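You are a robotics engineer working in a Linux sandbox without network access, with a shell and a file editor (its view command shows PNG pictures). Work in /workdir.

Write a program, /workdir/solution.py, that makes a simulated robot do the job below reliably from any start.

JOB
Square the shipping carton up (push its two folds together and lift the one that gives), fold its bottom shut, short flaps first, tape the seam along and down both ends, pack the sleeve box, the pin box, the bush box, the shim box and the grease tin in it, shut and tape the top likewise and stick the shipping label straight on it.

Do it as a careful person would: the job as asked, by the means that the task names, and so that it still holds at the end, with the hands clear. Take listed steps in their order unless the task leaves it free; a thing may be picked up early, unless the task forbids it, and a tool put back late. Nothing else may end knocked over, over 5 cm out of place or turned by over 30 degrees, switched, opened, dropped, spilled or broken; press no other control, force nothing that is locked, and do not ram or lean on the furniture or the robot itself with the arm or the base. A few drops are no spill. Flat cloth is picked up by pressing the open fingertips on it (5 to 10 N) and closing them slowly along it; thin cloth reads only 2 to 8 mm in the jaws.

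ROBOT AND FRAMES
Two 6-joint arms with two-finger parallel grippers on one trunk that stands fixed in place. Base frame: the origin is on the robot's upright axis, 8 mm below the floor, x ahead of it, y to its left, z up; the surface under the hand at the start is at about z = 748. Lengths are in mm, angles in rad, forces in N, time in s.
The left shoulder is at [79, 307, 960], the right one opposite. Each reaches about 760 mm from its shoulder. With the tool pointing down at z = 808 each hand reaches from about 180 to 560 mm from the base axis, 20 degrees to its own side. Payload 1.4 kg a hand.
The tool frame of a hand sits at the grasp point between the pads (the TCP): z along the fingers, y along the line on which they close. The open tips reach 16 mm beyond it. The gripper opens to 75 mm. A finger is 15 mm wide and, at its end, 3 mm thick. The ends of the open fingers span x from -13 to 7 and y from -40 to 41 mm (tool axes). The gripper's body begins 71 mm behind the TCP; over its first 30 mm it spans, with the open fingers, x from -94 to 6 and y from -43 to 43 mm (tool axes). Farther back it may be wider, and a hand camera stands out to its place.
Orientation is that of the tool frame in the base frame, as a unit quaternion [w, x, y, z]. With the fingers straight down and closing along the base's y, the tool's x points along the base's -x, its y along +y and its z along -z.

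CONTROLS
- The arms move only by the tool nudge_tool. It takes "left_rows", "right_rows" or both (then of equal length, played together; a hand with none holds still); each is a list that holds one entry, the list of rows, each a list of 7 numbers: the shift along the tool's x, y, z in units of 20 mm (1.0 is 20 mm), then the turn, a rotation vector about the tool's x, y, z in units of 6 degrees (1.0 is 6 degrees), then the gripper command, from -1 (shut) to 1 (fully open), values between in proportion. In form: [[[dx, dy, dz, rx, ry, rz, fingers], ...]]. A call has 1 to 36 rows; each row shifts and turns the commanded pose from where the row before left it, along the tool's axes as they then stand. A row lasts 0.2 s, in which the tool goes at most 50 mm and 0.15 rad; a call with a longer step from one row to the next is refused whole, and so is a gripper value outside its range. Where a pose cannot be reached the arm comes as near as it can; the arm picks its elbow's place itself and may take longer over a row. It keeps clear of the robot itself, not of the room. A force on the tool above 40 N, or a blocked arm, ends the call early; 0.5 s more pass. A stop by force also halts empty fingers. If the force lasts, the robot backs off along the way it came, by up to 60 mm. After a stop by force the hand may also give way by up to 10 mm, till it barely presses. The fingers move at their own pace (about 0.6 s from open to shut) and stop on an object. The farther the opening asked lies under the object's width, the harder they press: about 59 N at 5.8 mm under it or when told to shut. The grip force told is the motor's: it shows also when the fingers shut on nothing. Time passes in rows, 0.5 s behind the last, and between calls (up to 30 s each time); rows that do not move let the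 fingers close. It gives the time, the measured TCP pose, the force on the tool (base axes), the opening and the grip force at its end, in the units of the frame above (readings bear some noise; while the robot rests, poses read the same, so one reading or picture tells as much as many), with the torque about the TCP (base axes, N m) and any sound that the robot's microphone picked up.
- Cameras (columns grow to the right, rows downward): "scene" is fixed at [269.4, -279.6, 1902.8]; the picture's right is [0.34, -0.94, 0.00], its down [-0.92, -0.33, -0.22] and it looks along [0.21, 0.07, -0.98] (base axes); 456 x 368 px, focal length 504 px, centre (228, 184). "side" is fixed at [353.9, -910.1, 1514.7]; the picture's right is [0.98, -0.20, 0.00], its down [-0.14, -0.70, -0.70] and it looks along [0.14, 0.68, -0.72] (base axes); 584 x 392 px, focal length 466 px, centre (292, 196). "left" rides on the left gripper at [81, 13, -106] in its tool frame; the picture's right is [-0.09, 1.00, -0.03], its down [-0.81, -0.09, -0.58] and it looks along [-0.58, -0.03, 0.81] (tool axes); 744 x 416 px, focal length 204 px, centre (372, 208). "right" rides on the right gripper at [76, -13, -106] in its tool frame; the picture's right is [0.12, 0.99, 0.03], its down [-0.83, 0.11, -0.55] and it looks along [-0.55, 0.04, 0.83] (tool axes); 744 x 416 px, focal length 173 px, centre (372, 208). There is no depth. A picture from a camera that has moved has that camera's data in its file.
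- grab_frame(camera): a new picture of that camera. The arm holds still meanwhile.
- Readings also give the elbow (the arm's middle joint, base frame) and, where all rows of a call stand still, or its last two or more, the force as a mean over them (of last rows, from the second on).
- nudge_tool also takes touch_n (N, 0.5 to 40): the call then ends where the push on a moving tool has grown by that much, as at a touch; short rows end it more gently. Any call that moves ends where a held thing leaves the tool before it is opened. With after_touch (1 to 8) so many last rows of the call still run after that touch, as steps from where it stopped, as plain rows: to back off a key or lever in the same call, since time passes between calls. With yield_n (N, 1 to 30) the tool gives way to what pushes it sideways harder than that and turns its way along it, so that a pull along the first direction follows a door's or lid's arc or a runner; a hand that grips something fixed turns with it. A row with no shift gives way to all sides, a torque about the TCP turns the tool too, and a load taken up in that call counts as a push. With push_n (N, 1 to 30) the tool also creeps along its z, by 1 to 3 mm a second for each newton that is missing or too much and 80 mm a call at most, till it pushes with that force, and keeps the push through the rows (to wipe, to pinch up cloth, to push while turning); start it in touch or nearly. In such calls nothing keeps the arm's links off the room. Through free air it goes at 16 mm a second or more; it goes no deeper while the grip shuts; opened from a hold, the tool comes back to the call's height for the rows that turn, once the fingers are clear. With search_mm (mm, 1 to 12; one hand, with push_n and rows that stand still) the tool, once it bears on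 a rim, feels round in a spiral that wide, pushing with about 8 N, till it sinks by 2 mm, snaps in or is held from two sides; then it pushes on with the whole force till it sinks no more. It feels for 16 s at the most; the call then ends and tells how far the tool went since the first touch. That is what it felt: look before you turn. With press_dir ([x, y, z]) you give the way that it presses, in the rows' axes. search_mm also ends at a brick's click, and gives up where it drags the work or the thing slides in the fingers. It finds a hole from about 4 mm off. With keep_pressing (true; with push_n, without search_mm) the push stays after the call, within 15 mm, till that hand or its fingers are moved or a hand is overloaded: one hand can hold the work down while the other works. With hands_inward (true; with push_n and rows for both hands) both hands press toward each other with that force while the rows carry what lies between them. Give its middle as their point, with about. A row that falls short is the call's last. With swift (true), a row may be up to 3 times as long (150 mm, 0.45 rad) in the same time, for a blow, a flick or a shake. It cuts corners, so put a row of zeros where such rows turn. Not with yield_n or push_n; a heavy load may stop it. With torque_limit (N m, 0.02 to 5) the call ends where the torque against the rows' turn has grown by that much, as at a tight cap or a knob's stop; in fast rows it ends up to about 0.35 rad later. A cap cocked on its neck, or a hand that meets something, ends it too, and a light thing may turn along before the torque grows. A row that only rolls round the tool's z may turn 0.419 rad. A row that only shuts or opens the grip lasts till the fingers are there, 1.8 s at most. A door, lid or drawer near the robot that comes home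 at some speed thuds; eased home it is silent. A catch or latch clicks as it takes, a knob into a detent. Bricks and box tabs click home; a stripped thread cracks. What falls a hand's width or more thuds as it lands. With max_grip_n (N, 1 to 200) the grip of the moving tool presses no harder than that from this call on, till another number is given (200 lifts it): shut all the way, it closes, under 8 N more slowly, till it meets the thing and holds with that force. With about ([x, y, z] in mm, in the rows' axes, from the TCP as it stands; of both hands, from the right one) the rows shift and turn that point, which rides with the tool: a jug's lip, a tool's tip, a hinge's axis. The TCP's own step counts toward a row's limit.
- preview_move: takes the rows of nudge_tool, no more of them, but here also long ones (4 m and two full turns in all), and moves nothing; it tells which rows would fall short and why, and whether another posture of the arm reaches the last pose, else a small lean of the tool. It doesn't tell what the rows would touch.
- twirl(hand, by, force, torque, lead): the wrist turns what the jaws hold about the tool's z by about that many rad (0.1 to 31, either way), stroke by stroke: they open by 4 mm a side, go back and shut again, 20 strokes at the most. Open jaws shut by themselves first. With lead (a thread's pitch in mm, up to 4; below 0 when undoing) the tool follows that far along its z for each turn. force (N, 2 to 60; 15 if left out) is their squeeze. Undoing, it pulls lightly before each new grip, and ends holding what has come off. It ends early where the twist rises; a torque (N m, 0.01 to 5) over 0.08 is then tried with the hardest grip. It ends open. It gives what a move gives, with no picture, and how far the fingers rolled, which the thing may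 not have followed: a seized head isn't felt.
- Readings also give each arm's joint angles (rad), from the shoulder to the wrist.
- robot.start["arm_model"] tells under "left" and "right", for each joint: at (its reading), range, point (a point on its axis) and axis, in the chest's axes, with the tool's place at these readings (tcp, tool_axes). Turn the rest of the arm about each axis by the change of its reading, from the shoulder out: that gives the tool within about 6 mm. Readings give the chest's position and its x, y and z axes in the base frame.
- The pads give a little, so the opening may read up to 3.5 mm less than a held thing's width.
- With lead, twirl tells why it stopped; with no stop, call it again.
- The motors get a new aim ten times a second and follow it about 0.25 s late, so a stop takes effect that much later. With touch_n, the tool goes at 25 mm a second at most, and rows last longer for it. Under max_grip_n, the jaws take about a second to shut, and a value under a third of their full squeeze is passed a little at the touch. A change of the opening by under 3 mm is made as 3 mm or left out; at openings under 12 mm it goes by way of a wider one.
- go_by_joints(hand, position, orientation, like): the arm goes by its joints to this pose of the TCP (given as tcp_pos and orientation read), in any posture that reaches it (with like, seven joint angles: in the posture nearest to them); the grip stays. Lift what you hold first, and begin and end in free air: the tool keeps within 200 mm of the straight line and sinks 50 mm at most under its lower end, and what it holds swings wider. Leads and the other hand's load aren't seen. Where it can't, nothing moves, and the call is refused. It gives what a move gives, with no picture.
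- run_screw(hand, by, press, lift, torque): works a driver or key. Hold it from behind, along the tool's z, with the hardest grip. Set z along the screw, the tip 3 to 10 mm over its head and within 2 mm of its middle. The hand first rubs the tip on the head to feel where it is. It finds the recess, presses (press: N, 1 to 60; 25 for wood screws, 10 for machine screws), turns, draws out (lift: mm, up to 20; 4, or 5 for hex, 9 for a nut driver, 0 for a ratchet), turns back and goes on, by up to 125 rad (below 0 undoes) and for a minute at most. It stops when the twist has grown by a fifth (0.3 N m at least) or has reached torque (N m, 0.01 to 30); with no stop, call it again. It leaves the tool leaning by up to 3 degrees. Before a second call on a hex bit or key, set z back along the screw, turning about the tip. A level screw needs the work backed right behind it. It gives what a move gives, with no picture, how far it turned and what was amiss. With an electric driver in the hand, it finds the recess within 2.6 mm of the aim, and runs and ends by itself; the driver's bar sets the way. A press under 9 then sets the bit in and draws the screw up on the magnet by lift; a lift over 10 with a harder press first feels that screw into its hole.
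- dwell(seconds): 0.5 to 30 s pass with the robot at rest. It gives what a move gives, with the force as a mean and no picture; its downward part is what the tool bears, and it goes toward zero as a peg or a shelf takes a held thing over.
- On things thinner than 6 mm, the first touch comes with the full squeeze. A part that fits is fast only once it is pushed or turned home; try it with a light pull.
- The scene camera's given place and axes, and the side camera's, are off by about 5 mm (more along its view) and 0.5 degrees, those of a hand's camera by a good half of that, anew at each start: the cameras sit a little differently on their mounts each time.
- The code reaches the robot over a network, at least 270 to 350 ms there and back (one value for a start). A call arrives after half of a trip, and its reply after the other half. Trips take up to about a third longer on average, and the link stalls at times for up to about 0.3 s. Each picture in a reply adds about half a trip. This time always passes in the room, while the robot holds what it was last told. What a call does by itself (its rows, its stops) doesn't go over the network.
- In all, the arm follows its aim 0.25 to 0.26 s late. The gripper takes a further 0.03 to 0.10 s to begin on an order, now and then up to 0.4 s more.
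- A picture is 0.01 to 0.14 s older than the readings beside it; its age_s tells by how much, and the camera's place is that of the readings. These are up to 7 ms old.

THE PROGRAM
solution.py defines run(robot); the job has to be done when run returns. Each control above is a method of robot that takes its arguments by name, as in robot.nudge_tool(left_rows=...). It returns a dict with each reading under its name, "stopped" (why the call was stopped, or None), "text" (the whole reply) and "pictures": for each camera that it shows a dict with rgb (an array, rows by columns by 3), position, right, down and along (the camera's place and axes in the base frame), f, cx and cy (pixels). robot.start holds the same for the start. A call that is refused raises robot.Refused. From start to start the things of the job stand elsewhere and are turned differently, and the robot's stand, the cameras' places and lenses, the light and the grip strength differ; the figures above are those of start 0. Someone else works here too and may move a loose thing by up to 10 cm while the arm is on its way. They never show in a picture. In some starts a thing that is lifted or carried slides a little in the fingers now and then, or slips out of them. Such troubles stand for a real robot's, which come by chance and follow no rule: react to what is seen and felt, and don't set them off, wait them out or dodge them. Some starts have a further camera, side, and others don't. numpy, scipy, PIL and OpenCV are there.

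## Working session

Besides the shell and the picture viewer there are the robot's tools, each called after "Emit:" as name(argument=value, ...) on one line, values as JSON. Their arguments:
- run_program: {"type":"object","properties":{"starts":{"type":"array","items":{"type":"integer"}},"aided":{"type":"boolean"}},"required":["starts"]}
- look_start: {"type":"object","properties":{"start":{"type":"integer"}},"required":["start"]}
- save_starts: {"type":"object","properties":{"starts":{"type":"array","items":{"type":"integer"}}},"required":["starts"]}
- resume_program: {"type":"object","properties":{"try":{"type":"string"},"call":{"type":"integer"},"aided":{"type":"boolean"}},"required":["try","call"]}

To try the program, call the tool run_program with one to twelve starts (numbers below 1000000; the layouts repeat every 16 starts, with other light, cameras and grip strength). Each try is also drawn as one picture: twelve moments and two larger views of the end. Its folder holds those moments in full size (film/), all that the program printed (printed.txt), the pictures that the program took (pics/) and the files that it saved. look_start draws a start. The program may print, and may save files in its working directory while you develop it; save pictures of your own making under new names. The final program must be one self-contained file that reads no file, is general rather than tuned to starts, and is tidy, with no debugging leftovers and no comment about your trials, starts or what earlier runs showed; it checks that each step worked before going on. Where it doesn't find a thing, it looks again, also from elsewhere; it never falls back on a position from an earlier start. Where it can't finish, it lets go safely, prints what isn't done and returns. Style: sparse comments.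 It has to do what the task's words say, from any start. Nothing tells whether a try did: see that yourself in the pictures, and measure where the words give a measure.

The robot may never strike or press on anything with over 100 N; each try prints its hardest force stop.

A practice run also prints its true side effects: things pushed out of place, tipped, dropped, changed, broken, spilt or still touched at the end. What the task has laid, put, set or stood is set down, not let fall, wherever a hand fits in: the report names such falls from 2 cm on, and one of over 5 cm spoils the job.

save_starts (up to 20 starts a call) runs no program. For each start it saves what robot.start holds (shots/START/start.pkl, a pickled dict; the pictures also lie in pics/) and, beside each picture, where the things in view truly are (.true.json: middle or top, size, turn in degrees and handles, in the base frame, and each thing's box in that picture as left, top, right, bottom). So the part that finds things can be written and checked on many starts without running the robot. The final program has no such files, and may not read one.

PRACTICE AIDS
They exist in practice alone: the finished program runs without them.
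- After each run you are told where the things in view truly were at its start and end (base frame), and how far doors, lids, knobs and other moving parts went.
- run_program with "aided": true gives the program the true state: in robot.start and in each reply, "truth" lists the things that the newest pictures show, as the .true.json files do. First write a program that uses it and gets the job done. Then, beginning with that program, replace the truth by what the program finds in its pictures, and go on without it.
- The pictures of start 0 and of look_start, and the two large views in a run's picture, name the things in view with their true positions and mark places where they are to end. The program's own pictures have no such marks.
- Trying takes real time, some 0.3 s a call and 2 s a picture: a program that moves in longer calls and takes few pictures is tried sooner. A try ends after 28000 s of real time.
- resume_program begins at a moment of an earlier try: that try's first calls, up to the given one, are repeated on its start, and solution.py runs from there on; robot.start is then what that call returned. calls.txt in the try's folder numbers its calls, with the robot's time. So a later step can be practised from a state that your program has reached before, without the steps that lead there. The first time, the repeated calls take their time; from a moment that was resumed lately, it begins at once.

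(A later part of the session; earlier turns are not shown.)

```bash
cd /workdir && ls && wc -l src/*.py exp/*.py
```

```text
__pycache__
build.py
dry.py
exp
lg
mont.py
pics
runs
shots
solution.py
src
start0
tools
tx
v
  109 src/base.py
  105 src/dbg.py
  140 src/job.py
  166 src/motion.py
  188 src/plan.py
   52 src/things.py
  207 src/vision.py
   31 exp/cal.py
   86 exp/common.py
   15 exp/e1.py
   29 exp/e2.py
   23 exp/e3.py
   19 exp/e4.py
   18 exp/e5.py
   37 exp/e6.py
   29 exp/e7.py
   28 exp/e8.py
   30 exp/e9.py
    8 exp/f1.py
   18 exp/f2.py
   32 exp/f3.py
   21 exp/fric.py
   18 exp/hand.py
   35 exp/lash.py
   24 exp/look1.py
   34 exp/look2.py
   25 exp/sq1.py
   29 exp/sq2.py
   40 exp/sq3.py
 1596 total
```

```bash
cd /workdir && cat src/base.py src/motion.py src/plan.py
```

```text
import math

import cv2
import numpy as np
from scipy import ndimage
from scipy.optimize import least_squares
from scipy.spatial.distance import cdist
from scipy.spatial.transform import Rotation

DEG = math.pi / 180
EX, EY, EZ = np.eye(3)
SIGN = {"left": -1, "right": 1}
LIMITS = np.array([[-2.583, 3.019], [-1.535, 2.059], [0.035, 3.054],
                   [-1.535, 1.535], [0.035, 3.106], [-2.059, 2.059]])
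UPPER, FORE, FORE_BEND, WRIST = 264.0, 252.24, 0.2401, 74.0
HAND = np.array([44.0, 0.0, 166.3])
STIFFNESS = np.array([80.0, 80.0, 80.0, 10.0, 10.0, 10.0])
WRIST_DELAY = np.array([0, 0, 0, 0.6, 0.6, 0.6])
GEAR_GIVE = np.array([0.0008, 0.0012, 0.0006, 0.007, 0.009, 0.008])


class Failure(Exception):
    pass


def vec(*values):
    return np.array(values, float)


def unit(v):
    return np.asarray(v, float) / np.linalg.norm(v)


def wrap(angle, period=2 * math.pi):
    return (angle + period / 2) % period - period / 2


def turn(rotvec):
    return cv2.Rodrigues(np.asarray(rotvec, float))[0]


def turn_of(R):
    return Rotation.from_matrix(R).as_rotvec()


def frame(z, x):
    z = unit(z)
    x = unit(x - (x @ z) * z)
    return np.column_stack([x, np.cross(z, x), z])


def arm_points(side, q):
    s = SIGN[side]
    radial = vec(math.cos(q[0]), s * math.sin(q[0]), 0)
    points = [vec(60, -300 * s, 960) + 20 * radial]
    for length, a in ((UPPER, q[1]), (FORE, q[1] + q[2] - FORE_BEND), (WRIST, q[1] + q[2] + q[3])):
        points.append(points[-1] + length * (math.sin(a) * radial + math.cos(a) * EZ))
    return points


def forward(side, q):
    s = SIGN[side]
    R = (turn(s * q[0] * EZ) @ turn((q[1] + q[2] + q[3]) * EY)
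         @ turn(s * (q[4] - math.pi / 2) * EX) @ turn(s * q[5] * EZ))
    return arm_points(side, q)[-1] + R @ HAND, R


def inverse(side, p, R):
    s = SIGN[side]
    w = p - R @ HAND - (60, -300 * s, 960)
    heading = math.atan2(w[1], w[0])
    c, n = math.cos(heading), math.sin(heading)
    M = np.array([[c, n, 0], [-n, c, 0], [0, 0, 1]]) @ R
    pitch = math.atan2(M[0, 2], M[2, 2]) % (2 * math.pi)
    lean = -math.asin(max(-1, min(1, M[1, 2])))
    roll = math.atan2(M[1, 0], M[1, 1])
    r = math.hypot(w[0], w[1]) - 20 - WRIST * math.sin(pitch)
    h = w[2] - WRIST * math.cos(pitch)
    cosine = (r * r + h * h - UPPER ** 2 - FORE ** 2) / (2 * UPPER * FORE)
    bend = math.acos(max(-1, cosine)) if cosine < 1 else 3 * (1 - cosine)
    shoulder = math.atan2(r, h) - math.atan2(FORE * math.sin(bend), UPPER + FORE * math.cos(bend))
    elbow = bend + FORE_BEND
    return vec(s * heading, shoulder, elbow, pitch - shoulder - elbow, math.pi / 2 + s * lean, s * roll)


def margin(q):
    """How far (rad) the joints stay from their ends and from the stretched arm."""
    return min((q - LIMITS[:, 0]).min(), (LIMITS[:, 1] - q).min(), q[2] - FORE_BEND - 0.25)


def jacobian(side, q):
    """Shift (mm) and turn of the tool for each joint's turn."""
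    s = SIGN[side]
    p, R = forward(side, q)
    shoulder, elbow, wrist, hand = arm_points(side, q)
    across = vec(-s * math.sin(q[0]), math.cos(q[0]), 0)
    axes = np.array([s * EZ, across, across, across, s * np.cross(across, hand - wrist) / WRIST, s * R[:, 2]])
    origins = np.array([(60, -300 * s, 960), shoulder, elbow, wrist, hand, hand])
    return np.vstack([np.cross(axes, p - origins).T, axes.T])


def gravity(side, q):
    """Torque (N m) of the arm's own weight at each joint."""
    shoulder, elbow, wrist, hand = arm_points(side, q)
    p, R = forward(side, q)
    arms = np.array([(shoulder + elbow) / 2, (elbow + wrist) / 2, hand, p + R @ vec(-35, 0, -95)]) - p
    wrenches = np.c_[np.zeros((4, 2)), -np.ones(4), -arms[:, 1], arms[:, 0], np.zeros(4)]
    carried = np.arange(6) < vec(2, 3, 4, 6)[:, None]
    return vec(12.2, 8.3, 7.5, 6.9) @ (wrenches @ jacobian(side, q) * carried) / 1000
class Arm:
    """One arm's wanted pose, and the command that gets the soft joints there against friction and load."""

    idle = False

    def __init__(self, side, rig, reply):
        self.side, self.rig = side, rig
        self.read(reply)
        self.opening = self.gap
        self.burden, self.carried = (0.0, np.zeros(3)), np.zeros((0, 4))
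        self.relax()

    @property
    def aim(self):
        return self.rig.tool(self.side, self.wanted)

    @property
    def p(self):
        return self.rig.tool(self.side, self.joints)[0]

    @property
    def R(self):
        return self.rig.tool(self.side, self.joints)[1]

    def read(self, reply):
        self.joints = np.delete(vec(*reply[self.side + "_joint angles"]), 2)
        self.gap = reply[self.side + "_finger_gap"]
        self.force = vec(*reply.get(self.side + "_mean force", reply[self.side + "_ft_force"]))

    def relax(self):
        self.push = np.zeros(3)
        self.wanted = self.command = self.joints
        self.lead = np.zeros(6)

    def friction(self):
        load = np.abs(gravity(self.side, self.wanted))
        return (vec(5, 4, 4, 7, 7, 9) + vec(0, 1.9, 1.7, 5, 22, 0) * load) / 1000

    def step(self, p, R, opening, push):
        q = self.rig.posture(self.side, p, R)
        band = np.maximum(self.friction(), np.abs(self.lead) - 0.3 * np.abs(q - self.wanted))
        self.lead = np.clip(self.lead + 5 * (q - self.wanted), -band, band)
        ahead = WRIST_DELAY * (q - self.wanted)
        self.wanted, self.opening, self.push, self.idle = q, opening, push, False
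        weight, centre = self.burden
        wrench = np.r_[push + weight * EZ, np.cross(R @ centre, weight * EZ)]
        return np.r_[q + ahead + self.lead + wrench @ jacobian(self.side, q) / 1000 * (1 / STIFFNESS + GEAR_GIVE), opening]

    def correct(self):
        miss = self.wanted - self.joints
        lead = np.where(miss * self.lead > 0, self.lead + miss, 0.7 * np.sign(miss) * self.friction())
        lead = np.sign(miss) * np.clip(np.abs(lead), 0.7 * self.friction(), 3 * self.friction() + 0.01)
        self.lead = np.where(np.abs(miss) > vec(2, 2, 2, 4, 4, 10) / 1000, lead, self.lead)

    def row(self, order):
        (p, R), (p2, R2) = forward(self.side, self.command), forward(self.side, order)
        return [*(R.T @ (p2 - p) / 20).tolist(), *(turn_of(R.T @ R2) / (6 * DEG)).tolist(),
                float(np.clip(order[6] / 37.5 - 1, -1, 1))]


class Body:
    def __init__(self, robot):
        self.robot, self.last = robot, robot.start
        self.rig = Rig(robot.start)
        self.arms = {side: Arm(side, self.rig, robot.start) for side in SIGN}
        self.left, self.right = self.arms["left"], self.arms["right"]

    def view(self, camera):
        return View(self.rig, camera, self.robot.grab_frame(camera=camera)["pictures"][camera])

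    def play(self, tracks, **options):
        """Plays equally long lists of (position, rotation, opening, push); gives the reason of a stop."""
        arms = [self.arms[side] for side in tracks]
        rows = []
        for steps in zip(*tracks.values()):
            orders = [arm.step(*step) for arm, step in zip(arms, steps)]
            whole = np.array([arm.row(order) for arm, order in zip(arms, orders)])
            size = np.linalg.norm(whole[:, :6].reshape(-1, 2, 3), axis=2) / (2.35, 1.35)
            for remaining in range(1 + int(size.max()), 0, -1):
                rows.append([])
                for arm, order in zip(arms, orders):
                    part = np.r_[arm.command + (order[:6] - arm.command) / remaining, order[6]]
                    rows[-1].append(arm.row(part))
                    arm.command = part[:6]
        for first in range(0, len(rows), 36):
            batch = zip(*rows[first:first + 36])
            self.last = self.robot.nudge_tool(**{side + "_rows": [list(own)] for side, own in zip(tracks, batch)},
                                              **options)
            for arm in self.arms.values():
                arm.read(self.last)
            if self.last["stopped"] or "out of reach" in self.last["text"]:
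                stop = self.last["stopped"] or "out of reach"
                for arm in arms:
                    arm.relax()
                    if stop == "out of reach":
                        self.anchor(arm)
                return stop
        return None

    def anchor(self, arm):
        """Makes the command known again after a call that fell short."""
        p, R = forward(arm.side, arm.command)
        try:
            self.last = self.robot.go_by_joints(hand=arm.side, position=p.tolist(), like=np.insert(arm.command, 2, 0).tolist(),
                                                orientation=np.roll(Rotation.from_matrix(R).as_quat(), 1).tolist())
        except self.robot.Refused:
            return
        arm.read(self.last)

    def move(self, speed=150, spin=0.6, rest=0, **request):
        """Goes straight through the waypoints given as left= and right=; see at()."""
        paths = {side: request.pop(side) for side in SIGN if side in request}
        paths = {side: [path] if isinstance(path, tuple) else path for side, path in paths.items()}
        tracks = {side: [] for side in paths}
        here = {side: (*self.arms[side].aim, self.arms[side].opening, self.arms[side].push) for side in paths}
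        for k in range(max(map(len, paths.values()))):
            goal = {side: [old if new is None else new for old, new in zip(here[side], at(*path[min(k, len(path) - 1)]))]
                    for side, path in paths.items()}
            twist = {side: turn_of(here[side][1].T @ goal[side][1]) for side in paths}
            seconds = max(max(np.linalg.norm(goal[s][0] - here[s][0]) / speed, np.linalg.norm(twist[s]) / spin,
                              np.linalg.norm(goal[s][3] - here[s][3]) / 20) for s in paths)
            count = max(1, math.ceil(seconds / 0.2 - 1e-6))
            for side in paths:
                (p, R, _, push), (p2, _, opening, push2) = here[side], goal[side]
                tracks[side] += [(p + t * (p2 - p), R @ turn(t * twist[side]), opening, push + t * (push2 - push))
                                 for t in np.arange(1, count + 1) / count]
            here = goal
        return self.play({side: track + track[-1:] * rest for side, track in tracks.items()}, **request)

    def go(self, arm, *path, **options):
        return self.move(**{arm.side: list(path)}, **options)

    def grip(self, arm, opening, **options):
        return self.go(arm, at(opening=opening), **options)

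    def settle(self, *arms, within=1.5, tries=4):
        for _ in range(tries):
            arms = [arm for arm in arms if np.linalg.norm(arm.p - arm.aim[0]) > within]
            if not arms:
                break
            for arm in arms:
                arm.correct()
            self.move(rest=1, **{arm.side: at() for arm in arms})

    def swing(self, **paths):
        """Goes through free air by these waypoints, with evenly turning joints."""
        tracks = {}
        for side, path in paths.items():
            q, opening, track = self.arms[side].wanted, self.arms[side].opening, []
            for point in [path] if isinstance(path, tuple) else path:
                p, R, new, _ = at(*point)
                opening = opening if new is None else new
                change = self.rig.posture(side, p, R) - q
                twists = np.array([jacobian(side, q + t * change) @ change for t in (0, 0.5, 1)])
                count = 1 + int((np.linalg.norm(twists.reshape(3, 2, 3), axis=2) / (44, 0.13)).max())
                track += [(*self.rig.tool(side, q + t * change), opening, np.zeros(3))
                          for t in np.arange(1, count + 1) / count]
                q = q + change
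            tracks[side] = track
        count = max(map(len, tracks.values())) + 2
        return self.play({side: track + track[-1:] * (count - len(track)) for side, track in tracks.items()})


def at(p=None, R=None, opening=None, push=None):
    """A waypoint: pose, opening (mm) and the force (N) to exert there. What is left out stays as it is."""
    return p, R, opening, push
def chain(a, b, count):
    return np.linspace(a, b, count)


FINGER = np.vstack([chain((5.5, 1.5, 14, 1.5), (2, 5.5, -20, 5.5), 7), chain((-1.5, 1.5, 14, 1.5), (-28, 5.5, -20, 5.5), 8),
                    chain((-13, 5, -15, 5), (-22, 9, -40, 9), 3), chain((0, 7, -30, 7), (-8, 16, -58, 16), 3),
                    chain((-36, 7, -30, 7), (-45, 16, -58, 16), 3), [(-28, 16, -58, 16), (-62, 10, -54, 10), (-82, 10, -62, 10)]])
PALM = np.vstack([[(x, y, -81, 14) for x in chain(-85, -4, 5) for y in chain(-34, 34, 4)],
                  chain((-44, 0, -105, 31), (-44, 0, -185, 33), 4), chain((0, 0, -127, 13), (70, 0, -127, 13), 5)])


def hand_balls(opening):
    """The hand as balls (x, y, z, radius) in the tool's axes."""
    finger = FINGER + (0, opening / 2, 0, 0)
    return np.vstack([finger, finger * (1, -1, 1, 1), PALM, [(88, y, -120, 20) for y in (-14, 14)]])


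def arm_balls(side, q):
    shoulder, elbow, wrist, hand = arm_points(side, q)
    across = vec(-SIGN[side] * math.sin(q[0]), math.cos(q[0]), 0)
    pitch = q[1] + q[2]
    bow = elbow - 60 * (math.cos(pitch) * np.cross(across, EZ) - math.sin(pitch) * EZ)
    motor = hand - np.cross(across, hand - wrist) * 0.9
    points = np.vstack([chain(shoulder, elbow, 7), chain(bow, wrist, 7), chain(wrist, motor, 3)[1:], (wrist + hand) / 2,
                        (60, -300 * SIGN[side], 930)])
    return np.c_[points, [48] + [38] * 5 + [46] + [36] * 10 + [45]]


def placed(balls, p, R):
    return np.c_[p + balls[:, :3] @ R.T, balls[:, 3]]


class Room:
    """Blocks that the arms have to keep off."""

    def __init__(self, blocks):
        blocks = np.array(blocks)
        edges = blocks[:, (4, 2, 1)] - blocks[:, :1]
        self.half = np.linalg.norm(edges, axis=2) / 2
        self.axes = edges / self.half[..., None] / 2
        self.middle = (self.axes * blocks.mean(1, keepdims=True)).sum(2)

    def distance(self, balls):
        return self.distances(balls).min()

    def distances(self, balls):
        local = np.abs((balls[:, :3] @ self.axes.reshape(-1, 3).T).reshape(len(balls), -1, 3) - self.middle) - self.half
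        outside = np.sqrt((np.maximum(local, 0) ** 2).sum(2)) + np.minimum(local.max(2), 0)
        return outside.min(1) - balls[:, 3]


def ball_distance(a, b):
    return (cdist(a[:, :3], b[:, :3]) - a[:, 3:] - b[:, 3]).min()


STAND = Room([block(vec(-150, -460, 500), 280 * EX, 920 * EY, 402 * EZ)])


class Planner(Body):
    def balls(self, arm, q, opening=None):
        own = np.vstack([hand_balls(arm.opening if opening is None else opening), arm.carried])
        return placed(own, *self.rig.tool(arm.side, q, weight=0)), arm_balls(arm.side, q)

    def partner(self, arm):
        return self.left if arm is self.right else self.right

    def judge(self, arm, blocks, opening=None, other=None):
        """A function that tells how far a posture stays from the blocks, the stand and the other arm."""
        room, partner = Room(blocks), self.partner(arm)
        hand2, links2 = self.balls(partner, partner.wanted if other is None else other)
        others = np.vstack([hand2, links2 + (0, 0, 0, 14)])

        def clearance(q):
            hand, links = self.balls(arm, q, opening)
            return min(room.distance(np.vstack([hand, links[7:-1]])), STAND.distance(hand) - 5,
                       STAND.distance(links[7:-1]) - 28,
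                       ball_distance(np.vstack([hand, links + (0, 0, 0, 14)]), others))
        return clearance

    def comfort(self, room, poses, floor):
        """How freely the arms stand at these poses: 1 is ample, under 0 they touch something or fall short."""
        postures = {side: self.rig.posture(side, *pose[:2], exact=False) for side, pose in poses.items()}
        worst = min(map(margin, postures.values())) / 0.3
        if worst <= floor:
            return worst
        whole = []
        for side, arm in self.arms.items():
            if side in poses:
                p, R, opening = poses[side][:3]
                own = np.vstack([hand_balls(opening), arm.carried])
                from_tips = np.hypot(own[:, 0] - 2, own[:, 2] - 15.5)
                hand, links = placed(own, p, R), arm_balls(side, postures[side])
                worst = min(worst, (room.distances(hand) / np.clip(0.12 * from_tips, 1, 15))[from_tips > 14].min(),
                            room.distance(links[7:-1]) / 20, STAND.distance(hand) / 20,
                            (STAND.distance(links[7:-1]) - 30) / 20)
            else:
                hand, links = self.balls(arm, arm.wanted)
            whole.append(np.vstack([hand, links + (0, 0, 0, 12)]))
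        return min(worst, ball_distance(*whole) / 20)

    def choose(self, plan, low, high, what):
        """Varies the style of a plan, which yields rooms and poses, from the middle of its range till it is comfortable."""
        def rate(style, floor):
            worst = 1.0
            for room, poses in plan(*style):
                worst = min(worst, self.comfort(room, poses, floor))
                if worst <= floor:
                    break
            return worst

        low, high, chance = vec(*low), vec(*high), np.random.default_rng(0)
        best = (low + high) / 2
        value = rate(best, -math.inf)
        for attempt in range(900):
            if value >= 1:
                break
            reach = min(attempt / 150 + 0.05, chance.choice([0.02, 0.06, 0.15, 0.5]))
            style = np.clip(best + (high - low) * chance.normal(0, reach, len(low)), low, high)
            rating = rate(style, value)
            if rating > value:
                best, value = style, rating
        note(what, best, round(value, 2), attempt, explain(plan(*best), value))
        if value < 0.1:
            raise Failure(f"there is no room to {what}")
        return best

    def route(self, arm, goal, clearance):
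        start, side = arm.wanted, arm.side
        ends = [(forward(side, q)[0], min(clearance(q) - 1.5, 18)) for q in (start, goal)]

        def free(a, b):
            count = 2 + int(np.abs((b - a) * (500, 500, 400, 250, 180, 120)).max() / 14)
            for t in sorted(np.arange(1, count + 1) / count, key=lambda t: (t * 2.618) % 1):
                q = a + t * (b - a)
                p = forward(side, q)[0]
                if clearance(q) < min(18, *(room + 0.2 * np.linalg.norm(p - end) for end, room in ends)):
                    return False
            return True

        if free(start, goal):
            return [goal]
        chance = np.random.default_rng(0)
        trees = [[(start, None)], [(goal, None)]]
        for attempt in range(600):
            own, far = trees[attempt % 2], trees[1 - attempt % 2]
            node = own[0 if attempt < 8 else chance.integers(len(own))]
            p, R = forward(side, node[0])
            wild = min(1, attempt // 2 / 12)
            lift = EZ * chance.uniform(1 - wild, 1) - R[:, 2] * chance.uniform(0, wild) + chance.normal(0, 0.4 * wild, 3)
            q = inverse(side, p + 90 * lift, R)
            q = q + chance.uniform(0, wild) * (far[0][0] - q) * (chance.random(6) < 0.3)
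            q = np.clip(q, LIMITS[:, 0] + (0.08, 0.08, 0.55, 0.08, 0.08, 0.08), LIMITS[:, 1] - 0.08)
            if not free(node[0], q):
                continue
            own.append((q, node))
            for target in sorted(far, key=lambda n: np.abs(n[0] - q).sum())[:2]:
                if free(q, target[0]):
                    halves = []
                    for link in (own[-1], target):
                        halves.append([])
                        while link:
                            halves[-1].append(link[0])
                            link = link[1]
                    path = halves[attempt % 2][::-1] + halves[1 - attempt % 2]
                    for k in range(len(path) - 2, 0, -1):
                        if free(path[k - 1], path[k + 1]):
                            del path[k]
                    return path[1:]
        raise Failure(f"the {side} arm finds no free way")

    def travel(self, arm, p, R, opening=None, blocks=None):
        """Goes round everything to a pose."""
        goal = self.rig.posture(arm.side, p, R)
        if margin(goal) < -0.02:
            raise Failure(f"the {arm.side} arm does not reach {p.round()}")
        partner = self.partner(arm)
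        if partner.idle and ball_distance(np.vstack(self.balls(arm, goal)), np.vstack(self.balls(partner, partner.wanted))) < 50:
            self.withdraw(partner)
        clearance = self.judge(arm, self.obstacles() if blocks is None else blocks, opening)
        if clearance(goal) < -6:
            raise Failure(f"the {arm.side} hand has no room at {p.round()}")
        stop = self.swing(**{arm.side: [(*self.rig.tool(arm.side, q), opening) for q in self.route(arm, goal, clearance)]})
        if stop:
            raise Failure(f"the {arm.side} arm was stopped on its way")

    def withdraw(self, arm):
        s = SIGN[arm.side]
        self.travel(arm, vec(270, -430 * s, 1000), turn(-0.45 * s * EZ) @ turn(2.9 * EY))
```

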